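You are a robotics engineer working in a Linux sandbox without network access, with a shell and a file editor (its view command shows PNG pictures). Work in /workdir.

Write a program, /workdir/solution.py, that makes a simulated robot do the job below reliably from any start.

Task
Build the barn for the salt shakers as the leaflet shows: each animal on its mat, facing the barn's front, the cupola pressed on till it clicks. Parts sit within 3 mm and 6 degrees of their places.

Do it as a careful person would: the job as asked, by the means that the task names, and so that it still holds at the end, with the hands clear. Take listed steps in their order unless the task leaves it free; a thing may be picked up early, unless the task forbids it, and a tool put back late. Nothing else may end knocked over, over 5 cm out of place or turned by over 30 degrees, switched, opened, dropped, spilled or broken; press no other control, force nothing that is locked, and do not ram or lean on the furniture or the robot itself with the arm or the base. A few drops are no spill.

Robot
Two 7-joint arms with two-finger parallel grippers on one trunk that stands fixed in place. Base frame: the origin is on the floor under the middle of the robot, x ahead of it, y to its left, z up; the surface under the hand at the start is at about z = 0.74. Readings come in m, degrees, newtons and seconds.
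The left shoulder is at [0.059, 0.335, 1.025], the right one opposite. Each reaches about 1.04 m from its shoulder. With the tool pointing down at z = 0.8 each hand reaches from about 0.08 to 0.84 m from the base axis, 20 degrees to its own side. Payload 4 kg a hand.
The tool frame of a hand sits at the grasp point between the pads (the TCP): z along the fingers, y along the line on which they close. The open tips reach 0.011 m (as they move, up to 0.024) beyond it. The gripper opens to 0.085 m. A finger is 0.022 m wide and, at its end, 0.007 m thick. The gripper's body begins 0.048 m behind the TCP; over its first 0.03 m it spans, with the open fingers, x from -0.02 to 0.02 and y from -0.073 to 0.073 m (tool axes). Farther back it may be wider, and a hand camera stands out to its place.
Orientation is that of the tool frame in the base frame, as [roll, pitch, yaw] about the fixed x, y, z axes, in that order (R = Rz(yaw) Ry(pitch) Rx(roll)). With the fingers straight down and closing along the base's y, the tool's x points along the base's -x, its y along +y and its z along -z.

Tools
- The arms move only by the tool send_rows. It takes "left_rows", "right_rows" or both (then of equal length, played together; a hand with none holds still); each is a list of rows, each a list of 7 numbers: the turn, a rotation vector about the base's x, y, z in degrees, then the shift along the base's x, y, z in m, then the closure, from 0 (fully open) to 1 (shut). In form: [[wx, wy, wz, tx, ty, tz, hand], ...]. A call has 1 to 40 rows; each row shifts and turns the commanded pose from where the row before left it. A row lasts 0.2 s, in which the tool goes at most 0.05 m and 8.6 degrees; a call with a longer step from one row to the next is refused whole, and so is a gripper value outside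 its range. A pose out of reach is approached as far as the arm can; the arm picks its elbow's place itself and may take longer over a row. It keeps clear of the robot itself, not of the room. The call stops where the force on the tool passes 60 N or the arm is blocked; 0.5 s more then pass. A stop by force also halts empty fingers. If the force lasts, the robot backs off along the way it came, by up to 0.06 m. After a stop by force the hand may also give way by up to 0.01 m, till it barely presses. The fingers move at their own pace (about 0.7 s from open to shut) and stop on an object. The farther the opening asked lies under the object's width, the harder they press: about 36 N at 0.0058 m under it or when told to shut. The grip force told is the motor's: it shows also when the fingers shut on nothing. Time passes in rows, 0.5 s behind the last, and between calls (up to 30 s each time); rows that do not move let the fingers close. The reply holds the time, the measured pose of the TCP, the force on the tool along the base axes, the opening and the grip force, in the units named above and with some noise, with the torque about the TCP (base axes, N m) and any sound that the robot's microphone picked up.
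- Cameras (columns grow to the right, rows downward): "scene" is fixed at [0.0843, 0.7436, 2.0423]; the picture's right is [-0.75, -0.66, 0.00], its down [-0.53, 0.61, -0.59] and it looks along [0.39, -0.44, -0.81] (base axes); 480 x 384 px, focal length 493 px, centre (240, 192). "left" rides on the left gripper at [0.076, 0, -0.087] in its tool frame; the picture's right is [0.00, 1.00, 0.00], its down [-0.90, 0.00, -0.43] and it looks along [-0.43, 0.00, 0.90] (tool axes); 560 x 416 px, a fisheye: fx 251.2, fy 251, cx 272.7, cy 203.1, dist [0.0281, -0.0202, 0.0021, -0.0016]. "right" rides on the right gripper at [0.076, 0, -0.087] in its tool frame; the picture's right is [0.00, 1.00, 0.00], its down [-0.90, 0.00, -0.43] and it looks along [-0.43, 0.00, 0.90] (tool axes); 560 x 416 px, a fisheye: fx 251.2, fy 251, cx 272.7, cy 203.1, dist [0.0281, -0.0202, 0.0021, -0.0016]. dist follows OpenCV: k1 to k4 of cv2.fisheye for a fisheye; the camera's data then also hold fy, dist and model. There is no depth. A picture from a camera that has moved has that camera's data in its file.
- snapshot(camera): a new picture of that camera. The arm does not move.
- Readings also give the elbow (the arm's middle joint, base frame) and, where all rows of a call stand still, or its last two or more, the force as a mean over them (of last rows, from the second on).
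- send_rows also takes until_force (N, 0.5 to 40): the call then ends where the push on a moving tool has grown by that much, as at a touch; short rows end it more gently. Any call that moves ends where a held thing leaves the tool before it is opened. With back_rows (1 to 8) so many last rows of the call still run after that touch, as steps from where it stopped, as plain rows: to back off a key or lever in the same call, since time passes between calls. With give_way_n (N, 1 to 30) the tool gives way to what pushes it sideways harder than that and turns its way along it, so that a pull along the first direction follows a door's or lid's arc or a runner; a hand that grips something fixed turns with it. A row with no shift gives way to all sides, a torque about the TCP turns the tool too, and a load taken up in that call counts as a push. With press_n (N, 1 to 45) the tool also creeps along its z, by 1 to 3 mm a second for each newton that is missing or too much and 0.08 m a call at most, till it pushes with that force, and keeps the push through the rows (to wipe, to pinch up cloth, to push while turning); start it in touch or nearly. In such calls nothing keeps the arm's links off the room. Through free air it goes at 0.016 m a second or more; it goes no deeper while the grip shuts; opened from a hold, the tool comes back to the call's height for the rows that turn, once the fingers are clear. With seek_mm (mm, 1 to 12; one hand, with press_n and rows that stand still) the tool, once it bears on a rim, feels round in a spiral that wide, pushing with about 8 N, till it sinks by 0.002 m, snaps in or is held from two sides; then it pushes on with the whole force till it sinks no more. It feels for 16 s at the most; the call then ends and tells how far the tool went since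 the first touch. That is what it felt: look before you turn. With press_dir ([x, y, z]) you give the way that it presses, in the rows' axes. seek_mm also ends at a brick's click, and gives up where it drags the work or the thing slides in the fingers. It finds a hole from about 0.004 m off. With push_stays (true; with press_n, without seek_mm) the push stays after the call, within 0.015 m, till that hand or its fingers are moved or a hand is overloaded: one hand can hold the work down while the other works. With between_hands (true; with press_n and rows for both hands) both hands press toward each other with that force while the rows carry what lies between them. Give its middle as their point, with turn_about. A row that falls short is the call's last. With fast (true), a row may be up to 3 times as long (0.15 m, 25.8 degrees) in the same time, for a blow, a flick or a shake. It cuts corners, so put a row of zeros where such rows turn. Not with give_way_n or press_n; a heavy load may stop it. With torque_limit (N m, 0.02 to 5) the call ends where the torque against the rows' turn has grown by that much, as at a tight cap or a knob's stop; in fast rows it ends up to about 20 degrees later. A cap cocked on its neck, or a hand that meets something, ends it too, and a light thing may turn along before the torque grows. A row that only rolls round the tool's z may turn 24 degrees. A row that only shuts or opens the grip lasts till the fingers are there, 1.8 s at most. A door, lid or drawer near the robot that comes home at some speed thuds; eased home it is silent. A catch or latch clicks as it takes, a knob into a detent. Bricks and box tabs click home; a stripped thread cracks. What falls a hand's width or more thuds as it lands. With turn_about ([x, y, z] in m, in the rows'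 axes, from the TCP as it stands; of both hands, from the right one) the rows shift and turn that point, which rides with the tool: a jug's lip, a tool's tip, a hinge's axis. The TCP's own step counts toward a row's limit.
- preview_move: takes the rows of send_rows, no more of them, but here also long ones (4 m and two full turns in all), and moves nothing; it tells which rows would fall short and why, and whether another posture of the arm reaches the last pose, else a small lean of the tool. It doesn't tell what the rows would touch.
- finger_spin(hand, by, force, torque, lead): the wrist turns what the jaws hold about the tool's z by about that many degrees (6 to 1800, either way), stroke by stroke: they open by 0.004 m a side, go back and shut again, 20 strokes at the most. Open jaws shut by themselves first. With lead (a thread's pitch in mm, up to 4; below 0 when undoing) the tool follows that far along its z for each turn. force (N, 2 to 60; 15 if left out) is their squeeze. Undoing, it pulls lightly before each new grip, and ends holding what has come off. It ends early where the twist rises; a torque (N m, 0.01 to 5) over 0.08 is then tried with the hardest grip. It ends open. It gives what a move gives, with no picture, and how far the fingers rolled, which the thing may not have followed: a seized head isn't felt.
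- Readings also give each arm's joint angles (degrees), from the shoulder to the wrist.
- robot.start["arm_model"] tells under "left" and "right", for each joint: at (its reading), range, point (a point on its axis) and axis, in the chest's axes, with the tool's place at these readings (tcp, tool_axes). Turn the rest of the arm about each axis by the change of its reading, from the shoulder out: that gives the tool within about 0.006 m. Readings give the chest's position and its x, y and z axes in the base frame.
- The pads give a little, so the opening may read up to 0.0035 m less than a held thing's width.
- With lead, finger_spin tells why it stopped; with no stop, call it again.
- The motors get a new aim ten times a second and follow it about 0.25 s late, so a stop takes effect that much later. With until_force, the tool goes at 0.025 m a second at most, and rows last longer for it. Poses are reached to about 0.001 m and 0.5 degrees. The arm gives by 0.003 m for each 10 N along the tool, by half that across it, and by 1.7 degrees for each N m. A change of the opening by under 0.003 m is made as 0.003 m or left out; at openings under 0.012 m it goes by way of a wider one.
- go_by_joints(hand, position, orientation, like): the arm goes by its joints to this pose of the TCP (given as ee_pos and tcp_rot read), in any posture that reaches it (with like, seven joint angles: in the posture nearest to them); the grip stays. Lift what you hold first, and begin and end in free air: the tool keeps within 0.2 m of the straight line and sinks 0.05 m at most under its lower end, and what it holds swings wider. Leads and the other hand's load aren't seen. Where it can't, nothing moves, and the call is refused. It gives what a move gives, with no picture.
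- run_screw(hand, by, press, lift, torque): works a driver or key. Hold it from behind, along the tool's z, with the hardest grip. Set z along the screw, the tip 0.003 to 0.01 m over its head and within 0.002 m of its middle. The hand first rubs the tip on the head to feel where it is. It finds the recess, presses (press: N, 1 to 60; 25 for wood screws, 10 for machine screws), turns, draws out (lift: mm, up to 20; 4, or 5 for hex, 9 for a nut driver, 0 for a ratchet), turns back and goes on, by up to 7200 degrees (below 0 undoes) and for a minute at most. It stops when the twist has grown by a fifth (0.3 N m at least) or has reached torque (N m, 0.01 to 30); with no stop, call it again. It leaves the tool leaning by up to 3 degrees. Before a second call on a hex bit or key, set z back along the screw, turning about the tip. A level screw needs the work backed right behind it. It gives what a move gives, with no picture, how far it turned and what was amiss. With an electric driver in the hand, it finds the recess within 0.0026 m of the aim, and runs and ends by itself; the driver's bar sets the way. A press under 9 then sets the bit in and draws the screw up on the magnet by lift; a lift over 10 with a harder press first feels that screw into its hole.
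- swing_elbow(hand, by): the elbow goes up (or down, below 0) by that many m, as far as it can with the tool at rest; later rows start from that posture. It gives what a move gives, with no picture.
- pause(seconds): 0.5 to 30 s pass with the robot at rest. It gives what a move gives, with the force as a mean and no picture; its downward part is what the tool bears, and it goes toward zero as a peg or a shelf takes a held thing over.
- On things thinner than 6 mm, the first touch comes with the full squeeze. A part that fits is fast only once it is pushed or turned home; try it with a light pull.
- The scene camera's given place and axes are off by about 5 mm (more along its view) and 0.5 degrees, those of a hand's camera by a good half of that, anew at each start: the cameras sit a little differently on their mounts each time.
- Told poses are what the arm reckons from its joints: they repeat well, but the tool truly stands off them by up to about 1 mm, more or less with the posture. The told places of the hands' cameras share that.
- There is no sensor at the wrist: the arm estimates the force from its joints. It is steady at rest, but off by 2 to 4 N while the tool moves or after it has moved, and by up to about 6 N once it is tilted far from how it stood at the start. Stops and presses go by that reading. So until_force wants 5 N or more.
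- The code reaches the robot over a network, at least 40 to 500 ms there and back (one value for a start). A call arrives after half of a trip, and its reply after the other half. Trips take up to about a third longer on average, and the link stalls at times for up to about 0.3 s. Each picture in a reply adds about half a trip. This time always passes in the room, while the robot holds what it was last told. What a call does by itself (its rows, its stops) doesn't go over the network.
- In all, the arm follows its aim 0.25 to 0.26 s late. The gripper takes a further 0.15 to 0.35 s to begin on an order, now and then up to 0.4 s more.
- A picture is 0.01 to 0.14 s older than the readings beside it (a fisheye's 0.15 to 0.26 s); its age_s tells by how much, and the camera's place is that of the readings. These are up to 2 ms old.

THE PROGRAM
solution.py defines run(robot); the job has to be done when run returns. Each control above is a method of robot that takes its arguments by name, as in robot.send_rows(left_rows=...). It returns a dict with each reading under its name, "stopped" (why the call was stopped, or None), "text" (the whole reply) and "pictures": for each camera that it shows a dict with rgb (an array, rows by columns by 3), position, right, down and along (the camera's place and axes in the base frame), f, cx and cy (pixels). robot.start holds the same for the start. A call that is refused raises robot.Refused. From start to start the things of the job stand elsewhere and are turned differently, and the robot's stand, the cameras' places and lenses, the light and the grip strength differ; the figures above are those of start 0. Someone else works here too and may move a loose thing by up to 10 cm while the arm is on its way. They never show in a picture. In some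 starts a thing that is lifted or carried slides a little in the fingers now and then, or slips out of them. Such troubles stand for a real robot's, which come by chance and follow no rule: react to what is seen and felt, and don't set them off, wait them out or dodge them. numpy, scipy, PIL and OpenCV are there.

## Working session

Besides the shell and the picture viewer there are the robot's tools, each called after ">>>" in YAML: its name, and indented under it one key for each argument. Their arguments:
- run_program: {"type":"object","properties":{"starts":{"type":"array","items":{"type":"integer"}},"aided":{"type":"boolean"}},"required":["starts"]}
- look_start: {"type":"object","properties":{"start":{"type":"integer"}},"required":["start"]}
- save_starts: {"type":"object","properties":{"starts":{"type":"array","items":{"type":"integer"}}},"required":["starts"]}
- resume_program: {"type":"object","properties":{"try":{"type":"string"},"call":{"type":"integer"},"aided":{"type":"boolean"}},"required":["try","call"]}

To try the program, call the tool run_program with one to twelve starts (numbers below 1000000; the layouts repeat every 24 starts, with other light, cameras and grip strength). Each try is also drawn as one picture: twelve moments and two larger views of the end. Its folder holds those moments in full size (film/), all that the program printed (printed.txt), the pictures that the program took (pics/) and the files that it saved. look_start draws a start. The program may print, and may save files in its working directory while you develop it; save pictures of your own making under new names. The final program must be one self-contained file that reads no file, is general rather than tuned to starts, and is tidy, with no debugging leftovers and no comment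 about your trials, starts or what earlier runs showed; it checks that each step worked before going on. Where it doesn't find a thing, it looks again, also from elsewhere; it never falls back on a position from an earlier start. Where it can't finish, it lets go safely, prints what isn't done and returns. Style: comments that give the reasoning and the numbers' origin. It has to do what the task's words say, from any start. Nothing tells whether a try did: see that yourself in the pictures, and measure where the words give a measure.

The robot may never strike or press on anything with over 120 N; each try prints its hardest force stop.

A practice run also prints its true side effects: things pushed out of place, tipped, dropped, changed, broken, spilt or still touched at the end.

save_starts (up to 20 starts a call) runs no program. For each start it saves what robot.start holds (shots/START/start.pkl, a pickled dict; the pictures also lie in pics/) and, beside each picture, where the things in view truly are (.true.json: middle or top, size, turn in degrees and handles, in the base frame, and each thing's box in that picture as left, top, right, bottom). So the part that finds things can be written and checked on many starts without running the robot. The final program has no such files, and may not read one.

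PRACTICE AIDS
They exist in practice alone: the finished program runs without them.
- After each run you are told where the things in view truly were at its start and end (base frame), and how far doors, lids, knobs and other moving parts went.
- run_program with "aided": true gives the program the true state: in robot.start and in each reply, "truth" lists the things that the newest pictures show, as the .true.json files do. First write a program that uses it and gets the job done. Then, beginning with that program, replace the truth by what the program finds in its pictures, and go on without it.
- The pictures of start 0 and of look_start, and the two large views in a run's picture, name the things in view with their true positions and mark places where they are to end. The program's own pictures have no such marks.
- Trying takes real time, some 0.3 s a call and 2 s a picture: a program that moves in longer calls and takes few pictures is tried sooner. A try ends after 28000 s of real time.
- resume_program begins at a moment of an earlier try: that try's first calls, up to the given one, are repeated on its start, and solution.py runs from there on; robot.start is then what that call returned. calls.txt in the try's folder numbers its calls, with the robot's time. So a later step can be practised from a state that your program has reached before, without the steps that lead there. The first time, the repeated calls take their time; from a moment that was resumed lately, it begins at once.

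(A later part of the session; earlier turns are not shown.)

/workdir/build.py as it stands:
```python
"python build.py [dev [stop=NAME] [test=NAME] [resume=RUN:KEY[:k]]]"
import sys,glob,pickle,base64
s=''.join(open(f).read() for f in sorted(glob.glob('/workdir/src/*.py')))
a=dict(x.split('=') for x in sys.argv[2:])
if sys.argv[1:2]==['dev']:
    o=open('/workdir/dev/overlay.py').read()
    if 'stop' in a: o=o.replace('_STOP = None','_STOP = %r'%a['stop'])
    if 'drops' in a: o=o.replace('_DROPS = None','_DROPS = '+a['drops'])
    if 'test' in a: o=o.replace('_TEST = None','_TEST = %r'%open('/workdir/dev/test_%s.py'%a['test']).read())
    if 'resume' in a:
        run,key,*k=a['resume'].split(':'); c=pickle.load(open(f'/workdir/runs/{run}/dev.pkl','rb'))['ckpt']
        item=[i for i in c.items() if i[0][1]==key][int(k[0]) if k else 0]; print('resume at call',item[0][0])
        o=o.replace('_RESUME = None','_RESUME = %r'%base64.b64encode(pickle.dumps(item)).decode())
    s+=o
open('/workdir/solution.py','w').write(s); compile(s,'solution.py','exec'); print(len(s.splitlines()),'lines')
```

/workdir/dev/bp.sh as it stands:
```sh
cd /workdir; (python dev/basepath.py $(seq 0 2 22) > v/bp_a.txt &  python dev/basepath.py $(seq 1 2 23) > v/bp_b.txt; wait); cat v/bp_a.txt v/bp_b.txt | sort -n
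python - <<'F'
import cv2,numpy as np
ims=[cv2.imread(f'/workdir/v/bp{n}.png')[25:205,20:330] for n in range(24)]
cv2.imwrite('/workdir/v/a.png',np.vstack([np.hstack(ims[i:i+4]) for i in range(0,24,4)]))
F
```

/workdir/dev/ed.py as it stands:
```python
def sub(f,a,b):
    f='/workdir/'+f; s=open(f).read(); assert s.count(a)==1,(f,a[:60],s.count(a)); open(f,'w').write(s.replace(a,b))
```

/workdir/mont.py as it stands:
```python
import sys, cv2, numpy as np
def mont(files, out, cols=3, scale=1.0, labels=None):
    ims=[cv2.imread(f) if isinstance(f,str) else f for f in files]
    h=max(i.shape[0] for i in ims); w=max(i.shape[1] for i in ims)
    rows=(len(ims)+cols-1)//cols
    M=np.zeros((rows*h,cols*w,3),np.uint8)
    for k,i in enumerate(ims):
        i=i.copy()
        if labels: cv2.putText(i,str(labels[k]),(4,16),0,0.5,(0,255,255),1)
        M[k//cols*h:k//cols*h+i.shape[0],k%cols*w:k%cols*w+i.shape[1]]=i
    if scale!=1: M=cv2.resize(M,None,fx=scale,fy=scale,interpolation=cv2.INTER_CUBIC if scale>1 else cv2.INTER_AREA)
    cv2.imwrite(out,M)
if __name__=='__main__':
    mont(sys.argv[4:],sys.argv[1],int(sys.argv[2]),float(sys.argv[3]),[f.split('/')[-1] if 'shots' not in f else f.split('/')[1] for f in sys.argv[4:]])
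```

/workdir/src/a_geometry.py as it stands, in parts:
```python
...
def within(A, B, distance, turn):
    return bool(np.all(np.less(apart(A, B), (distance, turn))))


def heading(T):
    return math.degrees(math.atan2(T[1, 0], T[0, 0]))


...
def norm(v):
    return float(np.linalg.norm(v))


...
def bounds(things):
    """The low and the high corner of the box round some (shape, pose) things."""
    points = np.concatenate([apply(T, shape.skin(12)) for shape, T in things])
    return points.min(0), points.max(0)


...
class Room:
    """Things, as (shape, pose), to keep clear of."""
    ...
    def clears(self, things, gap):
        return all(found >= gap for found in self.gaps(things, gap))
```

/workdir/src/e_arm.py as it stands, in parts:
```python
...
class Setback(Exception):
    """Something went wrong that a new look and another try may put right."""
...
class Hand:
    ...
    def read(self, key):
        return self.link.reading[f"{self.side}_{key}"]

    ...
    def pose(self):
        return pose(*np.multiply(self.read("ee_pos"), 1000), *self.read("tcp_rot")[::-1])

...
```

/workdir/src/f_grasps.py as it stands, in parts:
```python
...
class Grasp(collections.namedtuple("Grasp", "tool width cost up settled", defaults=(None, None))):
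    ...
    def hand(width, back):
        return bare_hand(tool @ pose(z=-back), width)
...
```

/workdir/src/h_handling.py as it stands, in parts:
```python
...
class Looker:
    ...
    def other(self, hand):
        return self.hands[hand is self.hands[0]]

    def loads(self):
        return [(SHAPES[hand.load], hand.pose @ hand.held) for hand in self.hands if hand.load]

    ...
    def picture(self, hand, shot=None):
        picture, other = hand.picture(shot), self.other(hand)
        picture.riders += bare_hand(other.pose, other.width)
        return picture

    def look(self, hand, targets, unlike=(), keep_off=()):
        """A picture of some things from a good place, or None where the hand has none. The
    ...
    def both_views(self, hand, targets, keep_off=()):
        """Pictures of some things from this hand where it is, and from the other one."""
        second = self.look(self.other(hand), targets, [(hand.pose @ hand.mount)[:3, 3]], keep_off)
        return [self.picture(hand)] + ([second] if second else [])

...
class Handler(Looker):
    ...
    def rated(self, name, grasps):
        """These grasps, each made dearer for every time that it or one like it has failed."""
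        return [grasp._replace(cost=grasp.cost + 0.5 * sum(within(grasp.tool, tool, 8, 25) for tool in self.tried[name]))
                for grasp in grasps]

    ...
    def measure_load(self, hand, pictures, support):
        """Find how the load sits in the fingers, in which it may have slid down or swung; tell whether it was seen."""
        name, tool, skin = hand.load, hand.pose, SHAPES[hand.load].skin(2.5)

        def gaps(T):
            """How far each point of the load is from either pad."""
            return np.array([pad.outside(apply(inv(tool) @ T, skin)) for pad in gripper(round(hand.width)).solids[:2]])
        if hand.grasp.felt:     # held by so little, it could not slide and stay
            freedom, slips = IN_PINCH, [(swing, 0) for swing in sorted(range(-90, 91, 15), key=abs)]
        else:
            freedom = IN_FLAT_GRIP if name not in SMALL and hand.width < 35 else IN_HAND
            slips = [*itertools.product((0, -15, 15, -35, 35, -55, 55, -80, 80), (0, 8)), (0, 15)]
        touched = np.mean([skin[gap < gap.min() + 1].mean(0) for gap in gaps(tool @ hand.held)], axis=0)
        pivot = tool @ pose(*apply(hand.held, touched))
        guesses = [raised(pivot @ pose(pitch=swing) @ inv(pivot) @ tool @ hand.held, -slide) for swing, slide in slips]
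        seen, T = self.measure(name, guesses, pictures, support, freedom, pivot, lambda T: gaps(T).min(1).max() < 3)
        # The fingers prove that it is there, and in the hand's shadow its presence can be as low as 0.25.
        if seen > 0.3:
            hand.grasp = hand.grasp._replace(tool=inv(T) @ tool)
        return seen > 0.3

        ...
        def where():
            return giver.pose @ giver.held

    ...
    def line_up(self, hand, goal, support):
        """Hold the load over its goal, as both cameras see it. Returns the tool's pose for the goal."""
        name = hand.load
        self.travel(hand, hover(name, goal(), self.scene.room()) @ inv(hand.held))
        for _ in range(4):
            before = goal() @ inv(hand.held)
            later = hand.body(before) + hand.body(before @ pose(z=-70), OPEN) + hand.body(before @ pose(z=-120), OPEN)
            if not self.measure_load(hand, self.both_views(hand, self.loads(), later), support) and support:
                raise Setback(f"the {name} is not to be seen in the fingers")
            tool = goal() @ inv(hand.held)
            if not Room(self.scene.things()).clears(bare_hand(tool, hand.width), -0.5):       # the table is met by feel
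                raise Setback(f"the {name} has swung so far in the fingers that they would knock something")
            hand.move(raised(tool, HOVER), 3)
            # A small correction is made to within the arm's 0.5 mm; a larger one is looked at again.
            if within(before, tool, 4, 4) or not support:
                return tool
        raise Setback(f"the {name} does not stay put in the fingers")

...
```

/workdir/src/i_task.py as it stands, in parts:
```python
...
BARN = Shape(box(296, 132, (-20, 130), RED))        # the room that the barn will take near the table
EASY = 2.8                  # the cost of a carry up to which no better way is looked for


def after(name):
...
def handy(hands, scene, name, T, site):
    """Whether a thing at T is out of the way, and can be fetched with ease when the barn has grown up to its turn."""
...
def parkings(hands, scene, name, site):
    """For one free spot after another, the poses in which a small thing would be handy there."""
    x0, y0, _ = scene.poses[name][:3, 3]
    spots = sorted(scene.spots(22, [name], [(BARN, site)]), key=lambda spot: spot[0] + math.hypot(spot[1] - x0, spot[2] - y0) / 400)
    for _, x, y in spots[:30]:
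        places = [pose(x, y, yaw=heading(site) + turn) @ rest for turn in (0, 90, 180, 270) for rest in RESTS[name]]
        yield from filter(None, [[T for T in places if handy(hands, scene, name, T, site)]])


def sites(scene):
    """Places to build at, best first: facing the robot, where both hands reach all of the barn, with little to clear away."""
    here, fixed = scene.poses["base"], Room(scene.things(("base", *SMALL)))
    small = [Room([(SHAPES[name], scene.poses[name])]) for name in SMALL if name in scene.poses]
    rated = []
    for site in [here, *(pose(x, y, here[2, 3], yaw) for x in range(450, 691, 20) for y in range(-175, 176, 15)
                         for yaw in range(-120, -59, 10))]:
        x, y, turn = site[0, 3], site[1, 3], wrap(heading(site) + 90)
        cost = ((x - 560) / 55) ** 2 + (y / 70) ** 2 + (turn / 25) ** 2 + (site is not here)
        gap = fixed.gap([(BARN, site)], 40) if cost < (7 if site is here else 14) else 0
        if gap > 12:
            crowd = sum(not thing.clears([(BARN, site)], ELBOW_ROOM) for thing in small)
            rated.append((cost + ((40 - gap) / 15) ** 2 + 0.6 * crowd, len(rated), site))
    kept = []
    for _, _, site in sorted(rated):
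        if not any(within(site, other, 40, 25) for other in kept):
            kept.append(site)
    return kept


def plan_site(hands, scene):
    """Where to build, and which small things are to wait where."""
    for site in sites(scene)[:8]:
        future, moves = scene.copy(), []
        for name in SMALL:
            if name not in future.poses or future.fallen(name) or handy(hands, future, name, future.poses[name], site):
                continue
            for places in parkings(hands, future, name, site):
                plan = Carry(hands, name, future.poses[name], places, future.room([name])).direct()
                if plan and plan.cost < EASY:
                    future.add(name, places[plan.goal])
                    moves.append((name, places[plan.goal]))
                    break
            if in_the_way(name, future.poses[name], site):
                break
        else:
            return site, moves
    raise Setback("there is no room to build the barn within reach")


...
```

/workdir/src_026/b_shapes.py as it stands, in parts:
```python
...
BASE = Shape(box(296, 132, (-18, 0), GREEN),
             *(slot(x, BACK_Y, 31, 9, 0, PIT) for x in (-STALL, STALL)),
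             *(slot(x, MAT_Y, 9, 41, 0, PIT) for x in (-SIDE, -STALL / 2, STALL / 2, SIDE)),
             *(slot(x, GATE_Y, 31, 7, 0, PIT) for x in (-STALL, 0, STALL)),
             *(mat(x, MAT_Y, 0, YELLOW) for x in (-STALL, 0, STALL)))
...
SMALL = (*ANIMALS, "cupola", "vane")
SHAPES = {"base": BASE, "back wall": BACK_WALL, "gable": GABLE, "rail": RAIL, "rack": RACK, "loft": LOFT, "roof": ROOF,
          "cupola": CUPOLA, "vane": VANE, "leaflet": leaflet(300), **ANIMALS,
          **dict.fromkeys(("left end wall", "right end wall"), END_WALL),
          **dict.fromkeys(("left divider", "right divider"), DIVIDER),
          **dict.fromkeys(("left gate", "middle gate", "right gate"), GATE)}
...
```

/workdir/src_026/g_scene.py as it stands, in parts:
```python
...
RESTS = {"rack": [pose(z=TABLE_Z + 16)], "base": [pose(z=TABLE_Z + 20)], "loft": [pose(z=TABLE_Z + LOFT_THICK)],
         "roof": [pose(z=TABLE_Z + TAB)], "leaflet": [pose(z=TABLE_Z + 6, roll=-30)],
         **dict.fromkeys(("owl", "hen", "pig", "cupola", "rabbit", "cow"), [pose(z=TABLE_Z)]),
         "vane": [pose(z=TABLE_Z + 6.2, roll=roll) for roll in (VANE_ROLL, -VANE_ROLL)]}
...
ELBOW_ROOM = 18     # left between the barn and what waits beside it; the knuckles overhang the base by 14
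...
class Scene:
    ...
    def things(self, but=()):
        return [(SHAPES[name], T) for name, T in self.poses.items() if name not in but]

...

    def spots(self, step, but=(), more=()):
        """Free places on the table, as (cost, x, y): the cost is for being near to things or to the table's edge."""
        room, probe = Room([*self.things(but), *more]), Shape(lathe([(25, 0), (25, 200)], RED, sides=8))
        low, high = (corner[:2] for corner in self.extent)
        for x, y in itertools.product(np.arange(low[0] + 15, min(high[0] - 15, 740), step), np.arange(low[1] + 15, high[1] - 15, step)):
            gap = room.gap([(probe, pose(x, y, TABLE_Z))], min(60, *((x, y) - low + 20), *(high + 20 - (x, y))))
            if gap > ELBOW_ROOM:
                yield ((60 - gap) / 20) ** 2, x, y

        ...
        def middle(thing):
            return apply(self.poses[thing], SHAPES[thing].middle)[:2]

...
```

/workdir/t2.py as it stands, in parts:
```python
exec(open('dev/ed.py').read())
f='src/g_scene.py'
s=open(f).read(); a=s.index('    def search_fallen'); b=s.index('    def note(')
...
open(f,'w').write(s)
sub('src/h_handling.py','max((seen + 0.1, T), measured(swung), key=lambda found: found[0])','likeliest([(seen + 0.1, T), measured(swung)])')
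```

```bash
cd /workdir; cat v/bp_a.txt v/bp_b.txt | sort -n; grep -n "def topmap" -A16 dev/lab.py; grep -n "SMALL *=" src/*.py; python - <<'F'
import cv2,numpy as np
ims=[cv2.resize(cv2.imread(f'/workdir/v/bp{n}.png')[25:215,20:330],None,fx=2,fy=2) for n in (1,5,20,12)]
cv2.imwrite('/workdir/v/a.png',np.vstack([np.hstack(ims[i:i+2]) for i in range(0,4,2)]))
F
```

```text
 0 from [678.  -3. 152.] to [590.  35. -80.] edge 393 moves cow,vane,base high 26 turn 128 cpu 9 over ['vane']
 1 from [811.   0. -22.] to [ 570.  -10. -120.] edge 420 moves cow,pig,owl,base high 34 turn 98 cpu 81 over ['loft']
 2 from [ 799. -107.  -37.] to [590. -55. -90.] edge 405 moves cow,pig,base high 26 turn 53 cpu 7 over []
 3 from [761. -14.  40.] to [ 590.   35. -100.] edge 317 moves cow,vane,base high 26 turn 140 cpu 5 over []
 4 from [872. -88. 127.] to [590. -55. -80.] edge 420 moves cow,owl,vane,base,base high 34 turn 153 cpu 10 over []
 5 from [846.  23.  34.] to [ 470.  -10. -100.] edge 426 moves cow,pig,hen,owl,base high 34 turn 146 cpu 9 over ['loft']
 6 from [701. -37. 178.] to [610. -40. -90.] edge 383 moves vane,base high 26 turn 92 cpu 5 over []
 7 from [718.  27.  97.] to [570.  35. -90.] edge 379 moves pig,base high 34 turn 173 cpu 4 over ['rack']
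 8 from [560.  73. -92.] to [560.  73. -92.] edge 333 moves  high 0 turn 0 cpu 2 over []
 9 from [ 731.  -60. -179.] to [530.   5. -90.] edge 439 moves cow,pig,owl,base high 26 turn 89 cpu 6 over []
10 from [ 758. -120. -147.] to [610. -85. -90.] edge 436 moves pig,base high 26 turn 57 cpu 4 over []
11 from [668. -65.   3.] to [550. -25. -90.] edge 318 moves pig,owl,base high 34 turn 93 cpu 6 over []
12 from [777.  68.  -5.] to [570.  80. -90.] edge 383 moves cow,owl,vane,base high 26 turn 85 cpu 33 over []
13 from [ 690.   60. -176.] to [ 570.    5. -100.] edge 382 moves pig,owl,base high 26 turn 76 cpu 6 over []
14 from [746. -60.  -9.] to [610. -25. -90.] edge 441 moves cow,vane,base high 26 turn 81 cpu 5 over []
15 from [560. -45. -84.] to [560. -45. -84.] edge 350 moves  high 0 turn 0 cpu 2 over []
16 from [500.  50. -91.] to [ 490.   50. -100.] edge 288 moves base high 26 turn 9 cpu 2 over []
17 from [ 687. -128. -176.] to [610. -70. -90.] edge 388 moves cow,base high 26 turn 86 cpu 4 over []
18 from [ 739. -158.  -16.] to [ 610. -100.  -80.] edge 329 moves cow,base high 26 turn 64 cpu 3 over []
19 from [816. -71.  77.] to [610. -25. -90.] edge 434 moves hen,vane,base,base high 26 turn 173 cpu 6 over []
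20 from [702. -51.  -1.] to [ 470.  -25. -110.] edge 371 moves cow,pig,hen,owl,base high 34 turn 109 cpu 8 over ['loft']
21 from [621. -20. -13.] to [550. -25. -90.] edge 280 moves base high 26 turn 77 cpu 2 over []
22 from [573. -79. -97.] to [573. -79. -97.] edge 342 moves  high 0 turn 0 cpu 2 over []
23 from [ 840. -134.  180.] to [ 590. -100.  -90.] edge 428 moves pig,hen,vane,base high 26 turn 90 cpu 5 over []
139:def topmap(o,res=4,extra=()):
140-    H=20000; v=View(frame((650,0,740+H),np.array([[0,-1,0],[-1,0,0],[0,0,-1.]])),res/H,-700/H,-450/H,int(1400/res),int(900/res))
141-    im=np.uint8(np.clip(draw(v,[(SHAPES[k],T) for k,T in o.items()]+list(extra))[0][...,::-1],0,255)).copy()
142-    px=lambda x,y:(int((700-y)/res),int((1100-x)/res))
143-    for s in(1,-1): cv2.circle(im,px(59,335*s),int(720/res),(255,0,0),1)
144-    for x in range(300,1100,100): cv2.line(im,px(x,10),px(x,-10),(0,0,0),1+(x==500))
145-    return im
146-def mosaic(pics,res=4,z=740):
147-    X,Y=np.meshgrid(1250-res*np.arange(int(1150/res)),850-res*np.arange(int(1700/res)),indexing='ij'); P=np.dstack([X,Y,0*X+z]); out=np.zeros((*X.shape,3),np.float32); best=np.full(X.shape,1e9)
148-    for p in pics:
149-        L=apply(inv(p.camera),P); u,v,ins=p.pixels(L); d=np.linalg.norm(L,axis=2)+400*((v>225)&(abs(u-273)>40)|(v>330)); m=ins&(d<best)
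150-        out[m]=cv2.remap(p.rgb,u,v,cv2.INTER_LINEAR)[m]; best[m]=d[m]
151-    im=np.uint8(np.clip(out[...,::-1],0,255)).copy()
152-    for x in range(200,1300,100):
153-        for y in range(-800,900,100): cv2.circle(im,(int((850-y)/res),int((1250-x)/res)),1+(x==500 or y==0),(255,255,0),-1)
154-    return im
155-def devrun(r): return pickle.load(open(f'/workdir/runs/{r}/dev.pkl','rb'))
src/b_shapes.py:162:SMALL = (*ANIMALS, "cupola", "vane")
```

View /workdir/v/a.png

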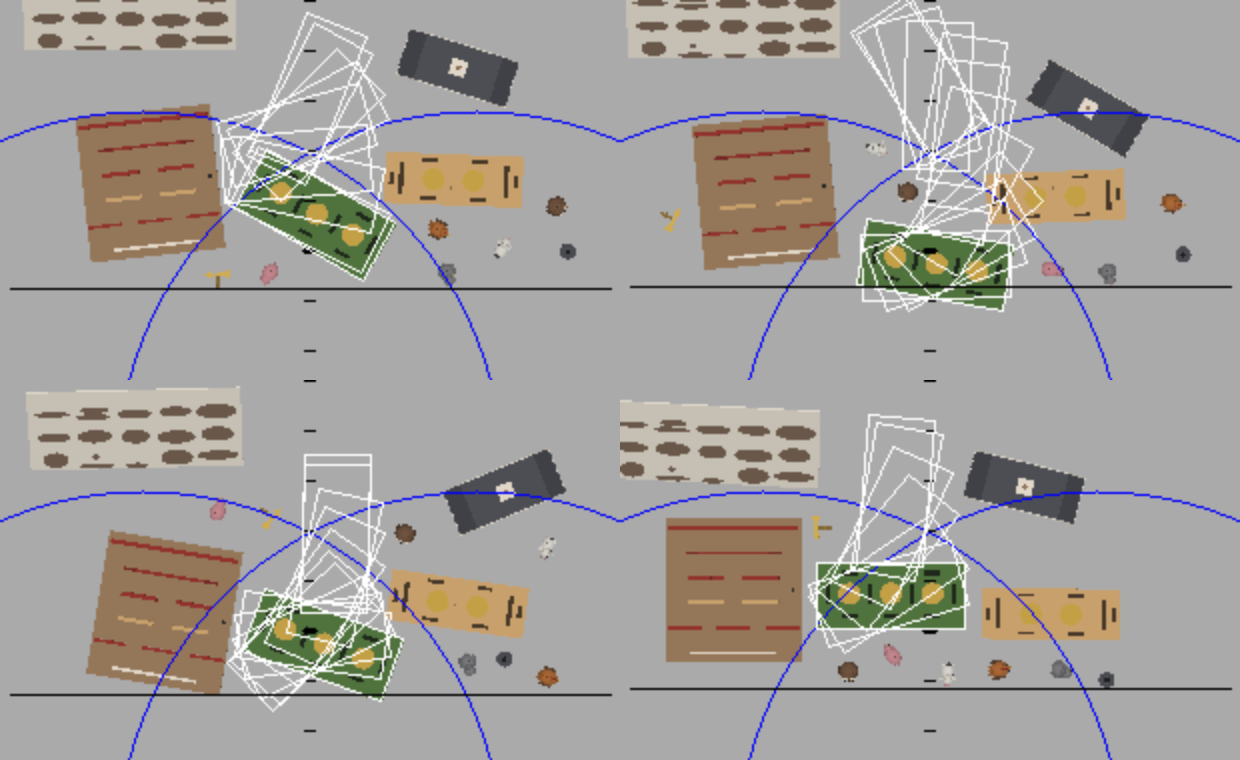

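```bash
cd /workdir; cp -r src src_027a; cat > e.py <<'F'
exec(open('dev/ed.py').read())
f='src/i_task.py'
sub(f,'''EASY = 2.8                  # the cost of a carry up to which no better way is looked for
''','''EASY = 2.8                  # the cost of a carry up to which no better way is looked for
CLEARING = {"loft": 2, **dict.fromkeys(SMALL, 0.6)}     # what may be moved off the building site, and at what cost
''')
sub(f,'''    """For one free spot after another, the poses in which a small thing would be handy there."""
    x0, y0, _ = scene.poses[name][:3, 3]
    spots = sorted(scene.spots(22, [name], [(BARN, site)]), key=lambda spot: spot[0] + math.hypot(spot[1] - x0, spot[2] - y0) / 400)
    for _, x, y in spots[:30]:
        places = [pose(x, y, yaw=heading(site) + turn) @ rest for turn in (0, 90, 180, 270) for rest in RESTS[name]]
        yield from filter(None, [[T for T in places if handy(hands, scene, name, T, site)]])
''','''    """For one free spot after another, the poses in which a loose thing would be handy there."""
    x0, y0, _ = scene.poses[name][:3, 3]
    shape, room = SHAPES[name], Room([(BARN, site), *scene.things([name])])

    def free(x, y):
        places = (pose(x, y, yaw=heading(site) + turn) @ rest for turn in (0, 90, 180, 270) for rest in RESTS[name])
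        return [T for T in places if scene.inset(shape, T) > -15 and room.clears([(shape, T)], ELBOW_ROOM)]
    spots = sorted(scene.spots(22, [name], [(BARN, site)]), key=lambda spot: spot[0] + math.hypot(spot[1] - x0, spot[2] - y0) / 400)
    for places in itertools.islice(filter(None, (free(x, y) for _, x, y in spots)), 30):
        yield from filter(None, [[T for T in places if handy(hands, scene, name, T, site)]])
''')
sub(f,'''    """Places to build at, best first: facing the robot, where both hands reach all of the barn, with little to clear away."""
    here, fixed = scene.poses["base"], Room(scene.things(("base", *SMALL)))
    small = [Room([(SHAPES[name], scene.poses[name])]) for name in SMALL if name in scene.poses]
''','''    """Places to build at, best first: facing the robot, where both hands reach all of
    the barn, with little to clear away, and with some table in front for what may be dropped."""
    here, fixed = scene.poses["base"], Room(scene.things(("base", *CLEARING)))
    loose = [(Room([(SHAPES[name], scene.poses[name])]), price) for name, price in CLEARING.items() if name in scene.poses]
''')
sub(f,'''            crowd = sum(not thing.clears([(BARN, site)], ELBOW_ROOM) for thing in small)
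            rated.append((cost + ((40 - gap) / 15) ** 2 + 0.6 * crowd, len(rated), site))
''','''            cost += sum(price for thing, price in loose if not thing.clears([(BARN, site)], ELBOW_ROOM))
            rated.append((cost + ((40 - gap) / 15) ** 2 + (max(70 - scene.inset(BASE, site), 0) / 30) ** 2, len(rated), site))
''')
sub(f,'''    """Where to build, and which small things are to wait where."""''','''    """Where to build, and which loose things are to wait where."""''')
sub(f,'''        for name in SMALL:
            if name not in future.poses or''','''        for name in CLEARING:
            if name not in future.poses or''')
f='src/g_scene.py'
sub(f,'''    def spots(self, step, but=(), more=()):
        """Free places on the table, as (cost, x, y): the cost is for being near to things or to the table's edge."""
''','''    def inset(self, shape, T):
        """How far a thing is inside of what is known to be table."""
        low, high = bounds([(shape, T)])
        return min(*(low - self.extent[0])[:2], *(self.extent[1] - high)[:2])

    def spots(self, step, but=(), more=()):
        """Free places on the table, as (cost, x, y). The cost is for being near to things
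        or to the table's edges, above all the near one: what is dropped may bounce some 150."""
''')
sub(f,'''                yield ((60 - gap) / 20) ** 2, x, y''','''                yield ((60 - gap) / 20) ** 2 + (max(low[0] + 150 - x, 0) / 100) ** 2, x, y''')
f='src/h_handling.py'
sub(f,'''(0, 8)), (0, 15)]''','''(0, 8)), (0, 15), (0, 24), (0, 33)]''')
sub(f,'''            if not self.measure_load(hand, self.both_views(hand, self.loads(), later), support) and support:
                raise Setback(f"the {name} is not to be seen in the fingers")
''','''            grasp, pictures = hand.grasp, self.both_views(hand, self.loads(), later)
            seen = self.measure_load(hand, pictures, support)
            if not (seen and within(grasp.tool, hand.grasp.tool, 12, 8)):
                # So large a shift may be the illusion of a half-hidden thing. A look from a third side settles that.
                third = self.look(self.other(hand), self.loads(), [picture.camera[:3, 3] for picture in pictures], later)
                if third:
                    hand.grasp = grasp
                    seen = self.measure_load(hand, [*pictures, third], support)
            if support and not seen:
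                raise Setback(f"the {name} is not to be seen in the fingers")
''')
F
python e.py && python build.py dev && bash dev/bp.sh
```

```text
2810 lines
 0 from [678.  -3. 152.] to [590.  35. -80.] edge 393 moves cow,vane,base high 26 turn 128 cpu 10 over ['vane']
 1 from [811.   0. -22.] to [ 610.  -25. -100.] edge 420 moves loft,cow,base high 26 turn 78 cpu 8 over []
 2 from [ 799. -107.  -37.] to [590. -55. -90.] edge 405 moves cow,pig,base high 26 turn 53 cpu 6 over []
 3 from [761. -14.  40.] to [590.  20. -90.] edge 317 moves cow,base high 26 turn 130 cpu 6 over []
 4 from [872. -88. 127.] to [590. -70. -90.] edge 420 moves cow,owl,vane,base high 82 turn 155 cpu 12 over ['loft', 'pig', 'vane']
 5 from [846.  23.  34.] to [570. -10. -90.] edge 426 moves loft,cow,pig,owl,base high 26 turn 124 cpu 14 over []
 6 from [701. -37. 178.] to [610. -40. -90.] edge 383 moves vane,base high 26 turn 92 cpu 5 over []
 7 from [718.  27.  97.] to [590.  20. -90.] edge 379 moves pig,base high 34 turn 173 cpu 5 over []
 8 from [560.  73. -92.] to [560.  73. -92.] edge 333 moves  high 0 turn 0 cpu 3 over []
 9 from [ 731.  -60. -179.] to [590.  20. -80.] edge 439 moves cow,pig,base high 34 turn 99 cpu 7 over ['vane']
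10 from [ 758. -120. -147.] to [610. -85. -90.] edge 436 moves pig,base high 26 turn 57 cpu 4 over []
11 from [668. -65.   3.] to [550. -25. -90.] edge 318 moves pig,owl,base high 34 turn 93 cpu 5 over []
12 from [777.  68.  -5.] to [570.  65. -90.] edge 383 moves cow,owl,vane,base high 34 turn 85 cpu 10 over ['rack']
13 from [ 690.   60. -176.] to [ 570.    5. -100.] edge 382 moves pig,owl,base high 26 turn 76 cpu 7 over []
14 from [746. -60.  -9.] to [610. -25. -90.] edge 441 moves cow,vane,base high 26 turn 81 cpu 6 over []
15 from [560. -45. -84.] to [560. -45. -84.] edge 350 moves  high 0 turn 0 cpu 2 over []
16 from [500.  50. -91.] to [ 490.   50. -100.] edge 288 moves base high 26 turn 9 cpu 2 over []
17 from [ 687. -128. -176.] to [610. -70. -90.] edge 388 moves cow,base high 26 turn 86 cpu 5 over []
18 from [ 739. -158.  -16.] to [ 630. -100.  -90.] edge 329 moves base high 26 turn 74 cpu 3 over []
19 from [816. -71.  77.] to [610. -25. -90.] edge 434 moves hen,vane,base,base high 26 turn 173 cpu 7 over []
20 from [702. -51.  -1.] to [ 570.  -40. -100.] edge 371 moves loft,cow,base high 26 turn 99 cpu 5 over []
21 from [621. -20. -13.] to [550. -25. -90.] edge 280 moves base high 26 turn 77 cpu 2 over []
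22 from [573. -79. -97.] to [573. -79. -97.] edge 342 moves  high 0 turn 0 cpu 2 over []
23 from [ 840. -134.  180.] to [ 590. -100.  -90.] edge 428 moves pig,hen,vane,base high 26 turn 90 cpu 5 over []
```

View /workdir/v/a.png

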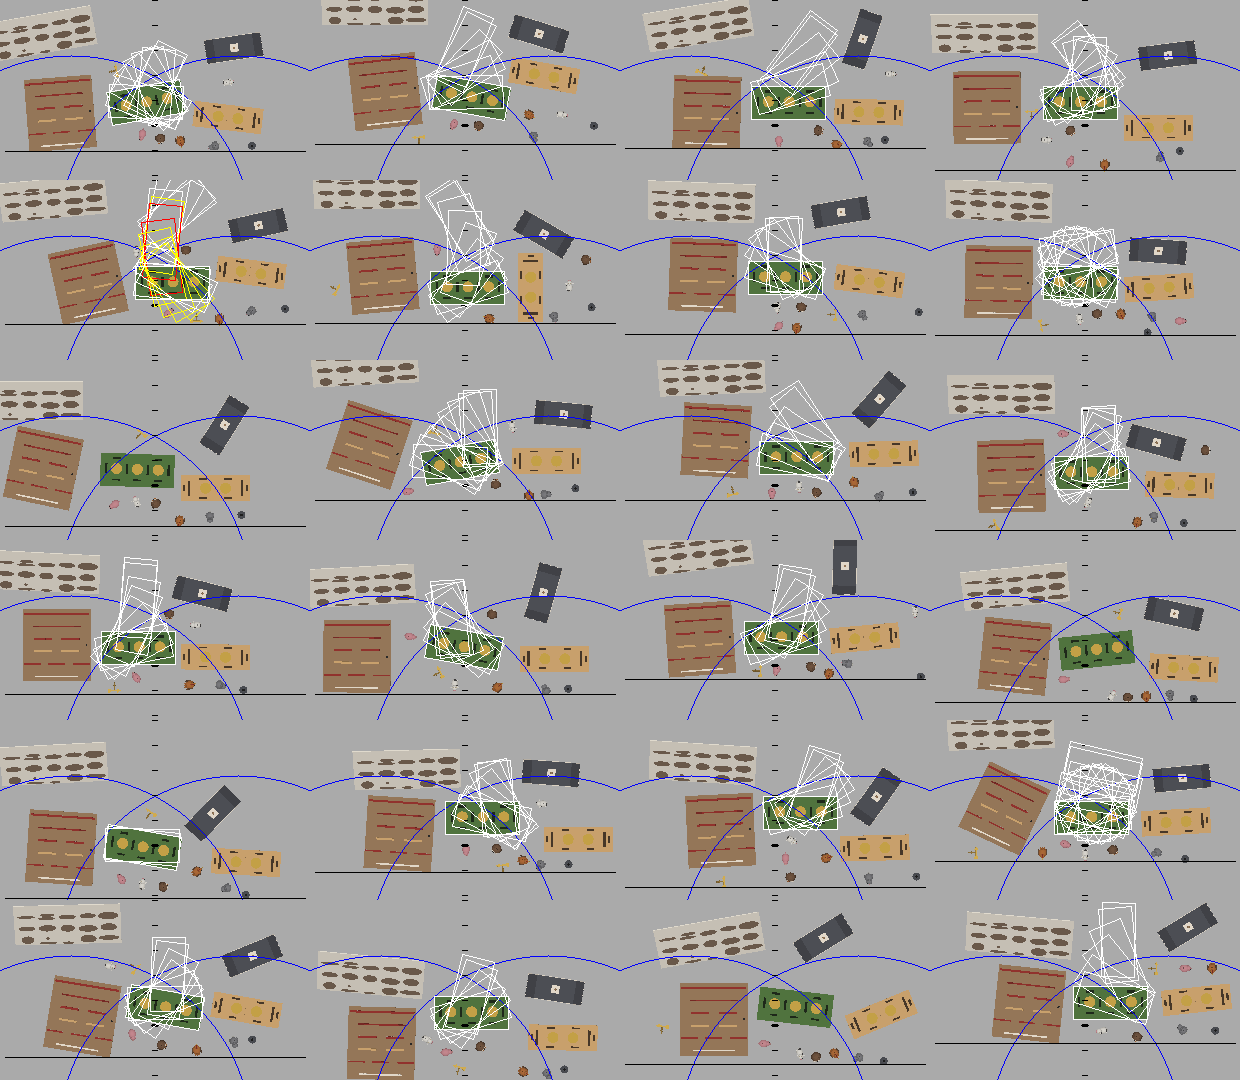

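```bash
cd /workdir; grep -n "norm" src/a_geometry.py | head -3; cat > e.py <<'F'
exec(open('dev/ed.py').read())
f='src/i_task.py'
sub(f,'''    x0, y0, _ = scene.poses[name][:3, 3]
    shape, room = SHAPES[name], Room([(BARN, site), *scene.things([name])])

''','''    shape, room = SHAPES[name], Room([(BARN, site), *scene.things([name])])
    corridor = np.linspace(scene.poses["base"][:2, 3], site[:2, 3], 5)

    def drawback(spot):
        """The base has to turn on its way to the site, and its corners are 162 from its middle."""
        crowded, *at = spot
        return crowded + norm(scene.poses[name][:2, 3] - at) / 400 + max(200 - min(map(norm, corridor - at)), 0) / 60

''')
sub(f,'''key=lambda spot: spot[0] + math.hypot(spot[1] - x0, spot[2] - y0) / 400)
    for places in itertools''','''key=drawback)
    for places in itertools''')
F
python e.py && python build.py dev && bash dev/bp.sh
```

```text
60:    return norm(B[:3, 3] - A[:3, 3]), norm(turn_between(A, B))
75:def norm(v):
76:    return float(np.linalg.norm(v))
2815 lines
 0 from [678.  -3. 152.] to [590.  35. -80.] edge 393 moves cow,vane,base high 26 turn 128 cpu 8 over []
 1 from [811.   0. -22.] to [ 610.  -25. -100.] edge 420 moves loft,cow,base high 26 turn 78 cpu 7 over []
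 2 from [ 799. -107.  -37.] to [590. -55. -90.] edge 405 moves cow,pig,base high 26 turn 53 cpu 5 over []
 3 from [761. -14.  40.] to [590.  20. -90.] edge 317 moves cow,base high 26 turn 130 cpu 5 over []
 4 from [872. -88. 127.] to [590. -70. -90.] edge 420 moves cow,owl,vane,base high 34 turn 143 cpu 8 over ['loft', 'vane']
 5 from [846.  23.  34.] to [570. -10. -90.] edge 426 moves loft,cow,pig,owl,base high 26 turn 124 cpu 12 over []
 6 from [701. -37. 178.] to [610. -40. -90.] edge 383 moves vane,base high 26 turn 92 cpu 5 over []
 7 from [718.  27.  97.] to [590.  20. -90.] edge 379 moves pig,base high 34 turn 173 cpu 4 over []
 8 from [560.  73. -92.] to [560.  73. -92.] edge 333 moves  high 0 turn 0 cpu 3 over []
 9 from [ 731.  -60. -179.] to [590.  20. -80.] edge 439 moves cow,pig,base high 34 turn 99 cpu 7 over ['vane']
10 from [ 758. -120. -147.] to [610. -85. -90.] edge 436 moves pig,base high 26 turn 57 cpu 4 over []
11 from [668. -65.   3.] to [550. -25. -90.] edge 318 moves pig,owl,base high 34 turn 93 cpu 5 over []
12 from [777.  68.  -5.] to [570.  65. -90.] edge 383 moves cow,owl,vane,base high 26 turn 85 cpu 9 over []
13 from [ 690.   60. -176.] to [ 570.    5. -100.] edge 382 moves pig,owl,base high 26 turn 76 cpu 7 over []
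14 from [746. -60.  -9.] to [610. -25. -90.] edge 441 moves cow,vane,base high 26 turn 81 cpu 5 over []
15 from [560. -45. -84.] to [560. -45. -84.] edge 350 moves  high 0 turn 0 cpu 2 over []
16 from [500.  50. -91.] to [ 490.   50. -100.] edge 288 moves base high 26 turn 9 cpu 2 over []
17 from [ 687. -128. -176.] to [610. -70. -90.] edge 388 moves cow,base high 26 turn 86 cpu 5 over []
18 from [ 739. -158.  -16.] to [ 630. -100.  -90.] edge 329 moves base high 26 turn 74 cpu 3 over []
19 from [816. -71.  77.] to [610. -25. -90.] edge 434 moves hen,vane,base,base high 26 turn 173 cpu 7 over []
20 from [702. -51.  -1.] to [ 570.  -40. -100.] edge 371 moves loft,cow,base high 26 turn 99 cpu 6 over []
21 from [621. -20. -13.] to [550. -25. -90.] edge 280 moves base high 26 turn 77 cpu 3 over []
22 from [573. -79. -97.] to [573. -79. -97.] edge 342 moves  high 0 turn 0 cpu 2 over []
23 from [ 840. -134.  180.] to [ 590. -100.  -90.] edge 428 moves pig,hen,vane,base high 26 turn 90 cpu 6 over []
```

View /workdir/v/a.png

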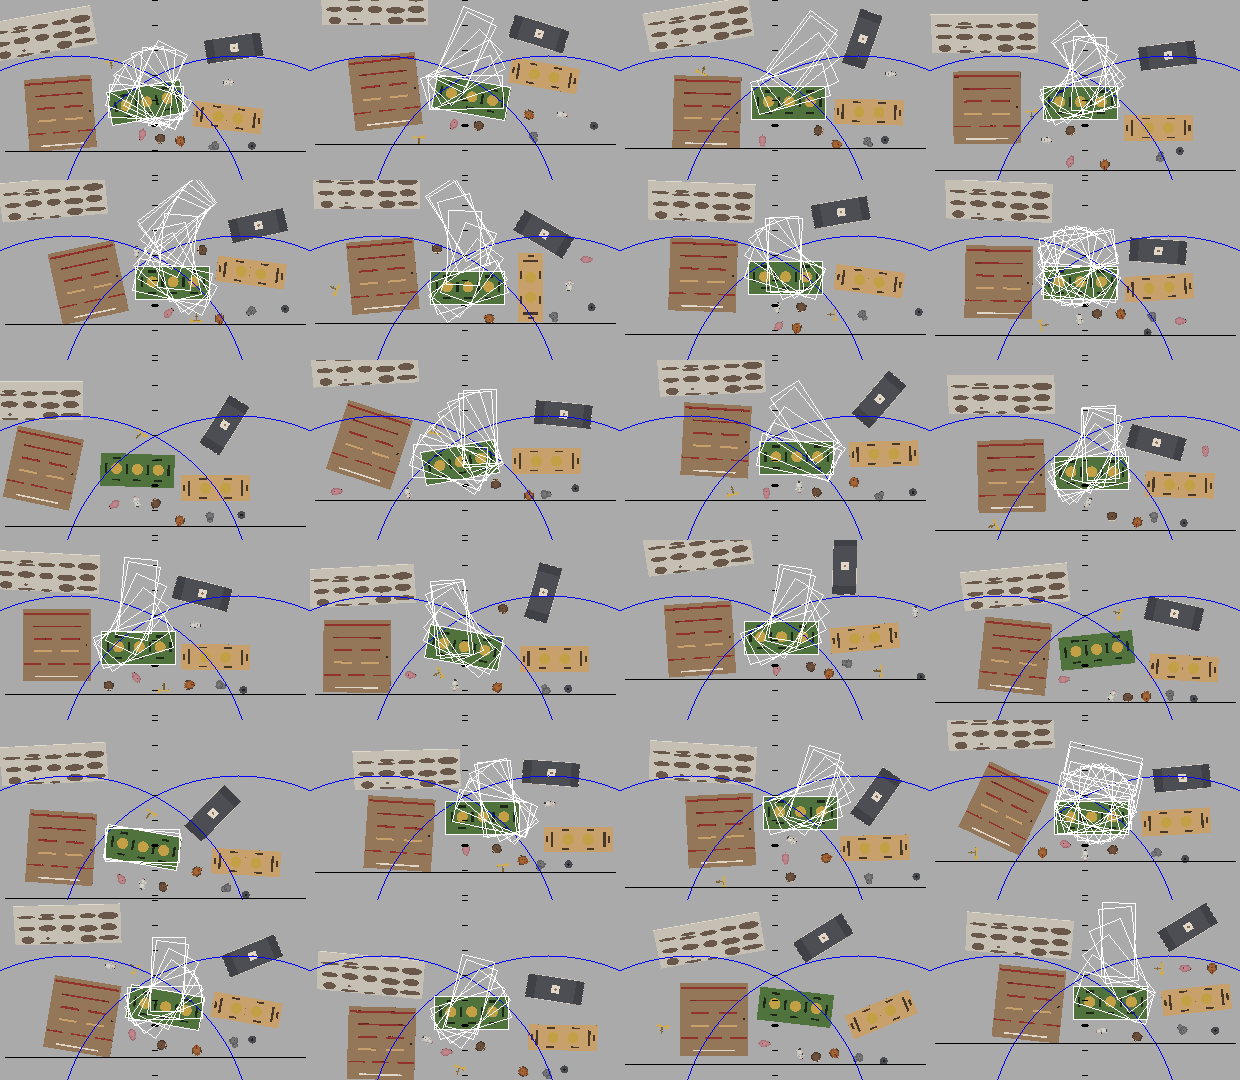

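```bash
cd /workdir; (python dev/mock.py -v $(seq 0 2 22) > v/m_a.txt & python dev/mock.py -v $(seq 1 2 23) > v/m_b.txt; wait); grep -hE "^[0-9]+ " v/m_a.txt v/m_b.txt | sort -n | cut -c1-200; grep -h "RELAY" v/m_a.txt v/m_b.txt | cut -c1-120
```

```text
0 OK base [590.  35. 760. -80.] moves 22 oneview 0 sim 1083s calls 325 pics 149 cpu 30s [(4.9, 'vane*')]
1 OK base [ 610.  -25.  760. -100.] moves 22 oneview 0 sim 1062s calls 318 pics 148 cpu 29s [(2.9, 'base'), (3.5, 'vane*')]
2 OK base [590. -55. 760. -90.] moves 22 oneview 0 sim 1041s calls 319 pics 148 cpu 25s [(3.3, 'vane*')]
3 OK base [590.  20. 760. -90.] moves 21 oneview 0 sim 1015s calls 305 pics 143 cpu 25s [(2.4, 'base'), (4.9, 'vane*')]
4 OK base [590. -70. 760. -90.] moves 23 oneview 0 sim 1112s calls 338 pics 154 cpu 29s [(3.3, 'vane*'), (8.6, 'base')]
5 OK base [570. -10. 760. -90.] moves 24 oneview 0 sim 1145s calls 346 pics 158 cpu 34s [(3.3, 'vane*'), (3.8, 'base')]
6 OK base [610. -40. 760. -90.] moves 21 oneview 0 sim 980s calls 301 pics 144 cpu 24s [(4.1, 'vane*')]
7 OK base [590.  20. 760. -90.] moves 21 oneview 0 sim 1019s calls 306 pics 143 cpu 24s [(3.6, 'vane*')]
8 OK base [560.  73. 760. -92.] moves 19 oneview 0 sim 949s calls 283 pics 132 cpu 23s [(4.0, 'vane*')]
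9 OK base [590.  20. 760. -80.] moves 22 oneview 0 sim 1079s calls 321 pics 148 cpu 27s [(2.6, 'back wall'), (4.2, 'vane*')]
10 OK base [610. -85. 760. -90.] moves 21 oneview 0 sim 1025s calls 306 pics 143 cpu 25s [(2.2, 'gable'), (3.5, 'back wall'), (3.6, 'vane*')]
11 OK base [550. -25. 760. -90.] moves 22 oneview 0 sim 1039s calls 317 pics 148 cpu 27s [(3.8, 'vane*')]
12 OK base [570.  65. 760. -90.] moves 23 oneview 0 sim 1094s calls 336 pics 154 cpu 29s [(2.2, 'base'), (2.7, 'vane'), (3.1, 'vane*')]
13 OK base [ 570.    5.  760. -100.] moves 22 oneview 0 sim 1085s calls 325 pics 148 cpu 30s [(3.7, 'vane*')]
14 OK base [610. -25. 760. -90.] moves 22 oneview 0 sim 1042s calls 315 pics 149 cpu 25s [(4.0, 'vane*')]
15 OK base [560. -45. 760. -84.] moves 19 oneview 0 sim 892s calls 272 pics 132 cpu 23s [(3.4, 'vane*')]
16 OK base [ 490.   50.  760. -100.] moves 20 oneview 0 sim 1000s calls 298 pics 138 cpu 25s [(2.4, 'vane*')]
17 OK base [610. -70. 760. -90.] moves 21 oneview 0 sim 976s calls 301 pics 143 cpu 24s [(3.6, 'vane*')]
18 OK base [ 630. -100.  760.  -90.] moves 20 oneview 0 sim 957s calls 291 pics 138 cpu 22s [(3.9, 'vane*')]
19 OK base [610. -25. 760. -90.] moves 23 oneview 0 sim 1093s calls 334 pics 155 cpu 27s [(2.3, 'back wall'), (3.8, 'vane*')]
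20 OK base [ 570.  -40.  760. -100.] moves 22 oneview 0 sim 1051s calls 321 pics 148 cpu 27s [(3.8, 'vane*')]
21 OK base [550. -25. 760. -90.] moves 20 oneview 0 sim 959s calls 292 pics 138 cpu 23s [(3.1, 'vane*')]
22 OK base [573. -79. 760. -97.] moves 19 oneview 0 sim 889s calls 273 pics 132 cpu 23s [(2.9, 'vane*')]
23 OK base [ 590. -100.  760.  -90.] moves 23 oneview 0 sim 1076s calls 331 pics 154 cpu 26s [(3.1, 'base'), (4.1, 'vane*')]
   RELAY tip[-19.   0.  14.] at [ 472. -292.  831.] leans 49/49 ease 1.0/1.0 margin 6.1
   RELAY tip[-1.  0.  8.] at [ 546. -315.  995.] leans 51/51 ease 1.0/1.0 margin 3.1
   RELAY tip[-1.  0.  8.] at [737.  29. 898.] leans 46/46 ease 0.8/0.7 margin 3.1
   RELAY tip[-11.   0.  14.] at [ 463. -212.  834.] leans 66/26 ease 1.0/1.0 margin 6.4
   RELAY tip[-1.  0.  8.] at [ 473. -299.  827.] leans 50/50 ease 1.0/1.0 margin 3.0
   RELAY tip[-1.  0.  8.] at [ 453. -252.  827.] leans 50/50 ease 1.0/1.0 margin 3.0
   RELAY tip[0. 0. 8.] at [ 578. -309.  823.] leans 46/46 ease 1.0/1.0 margin 5.0
   RELAY tip[-11.   0.  14.] at [ 524. -281.  836.] leans 51/51 ease 1.0/0.3 margin 6.4
   RELAY tip[0. 0. 8.] at [ 663. -193.  823.] leans 46/46 ease 1.0/1.0 margin 5.0
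   RELAY tip[-1.  0.  8.] at [ 466. -255.  828.] leans 46/46 ease 1.0/1.0 margin 3.1
   RELAY tip[-1.  0.  8.] at [ 512. -373.  905.] leans 51/51 ease 1.0/0.9 margin 3.1
   RELAY tip[-0.  0.  8.] at [ 417. -129.  893.] leans 46/46 ease 1.0/1.0 margin 5.0
   RELAY tip[-1.  0.  8.] at [ 562. -329.  905.] leans 51/51 ease 0.9/1.0 margin 3.1
   RELAY tip[-19.   0.  14.] at [ 456. -246.  901.] leans 53/53 ease 0.8/1.0 margin 5.5
   RELAY tip[-1.  0.  8.] at [ 568. -320.  905.] leans 51/51 ease 0.9/1.0 margin 3.1
   RELAY tip[1. 0. 8.] at [ 576. -306.  897.] leans 50/50 ease 1.0/1.0 margin 3.0
   RELAY tip[-19.   0.  14.] at [ 639. -308.  906.] leans 51/51 ease 1.0/1.0 margin 6.4
   RELAY tip[-1.  0.  8.] at [ 395. -256.  828.] leans 46/46 ease 1.0/1.0 margin 3.1
   RELAY tip[1. 0. 8.] at [ 456. -307.  897.] leans 50/50 ease 1.0/1.0 margin 3.0
   RELAY tip[1. 0. 8.] at [ 727. -164.  828.] leans 46/46 ease 1.0/0.4 margin 3.1
   RELAY tip[-1.  0.  8.] at [ 465. -268.  898.] leans 46/46 ease 1.0/1.0 margin 3.1
   RELAY tip[-1.  0.  8.] at [ 515. -366.  905.] leans 51/51 ease 1.0/0.9 margin 3.1
   RELAY tip[-1.  0.  8.] at [ 417. -268.  828.] leans 46/46 ease 1.0/1.0 margin 3.1
   RELAY tip[-11.   0.  14.] at [ 505. -399.  906.] leans 51/51 ease 1.0/1.0 margin 6.4
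```

```bash
cd /workdir; python build.py dev && cp -r src src_027
```

```text
2815 lines
```

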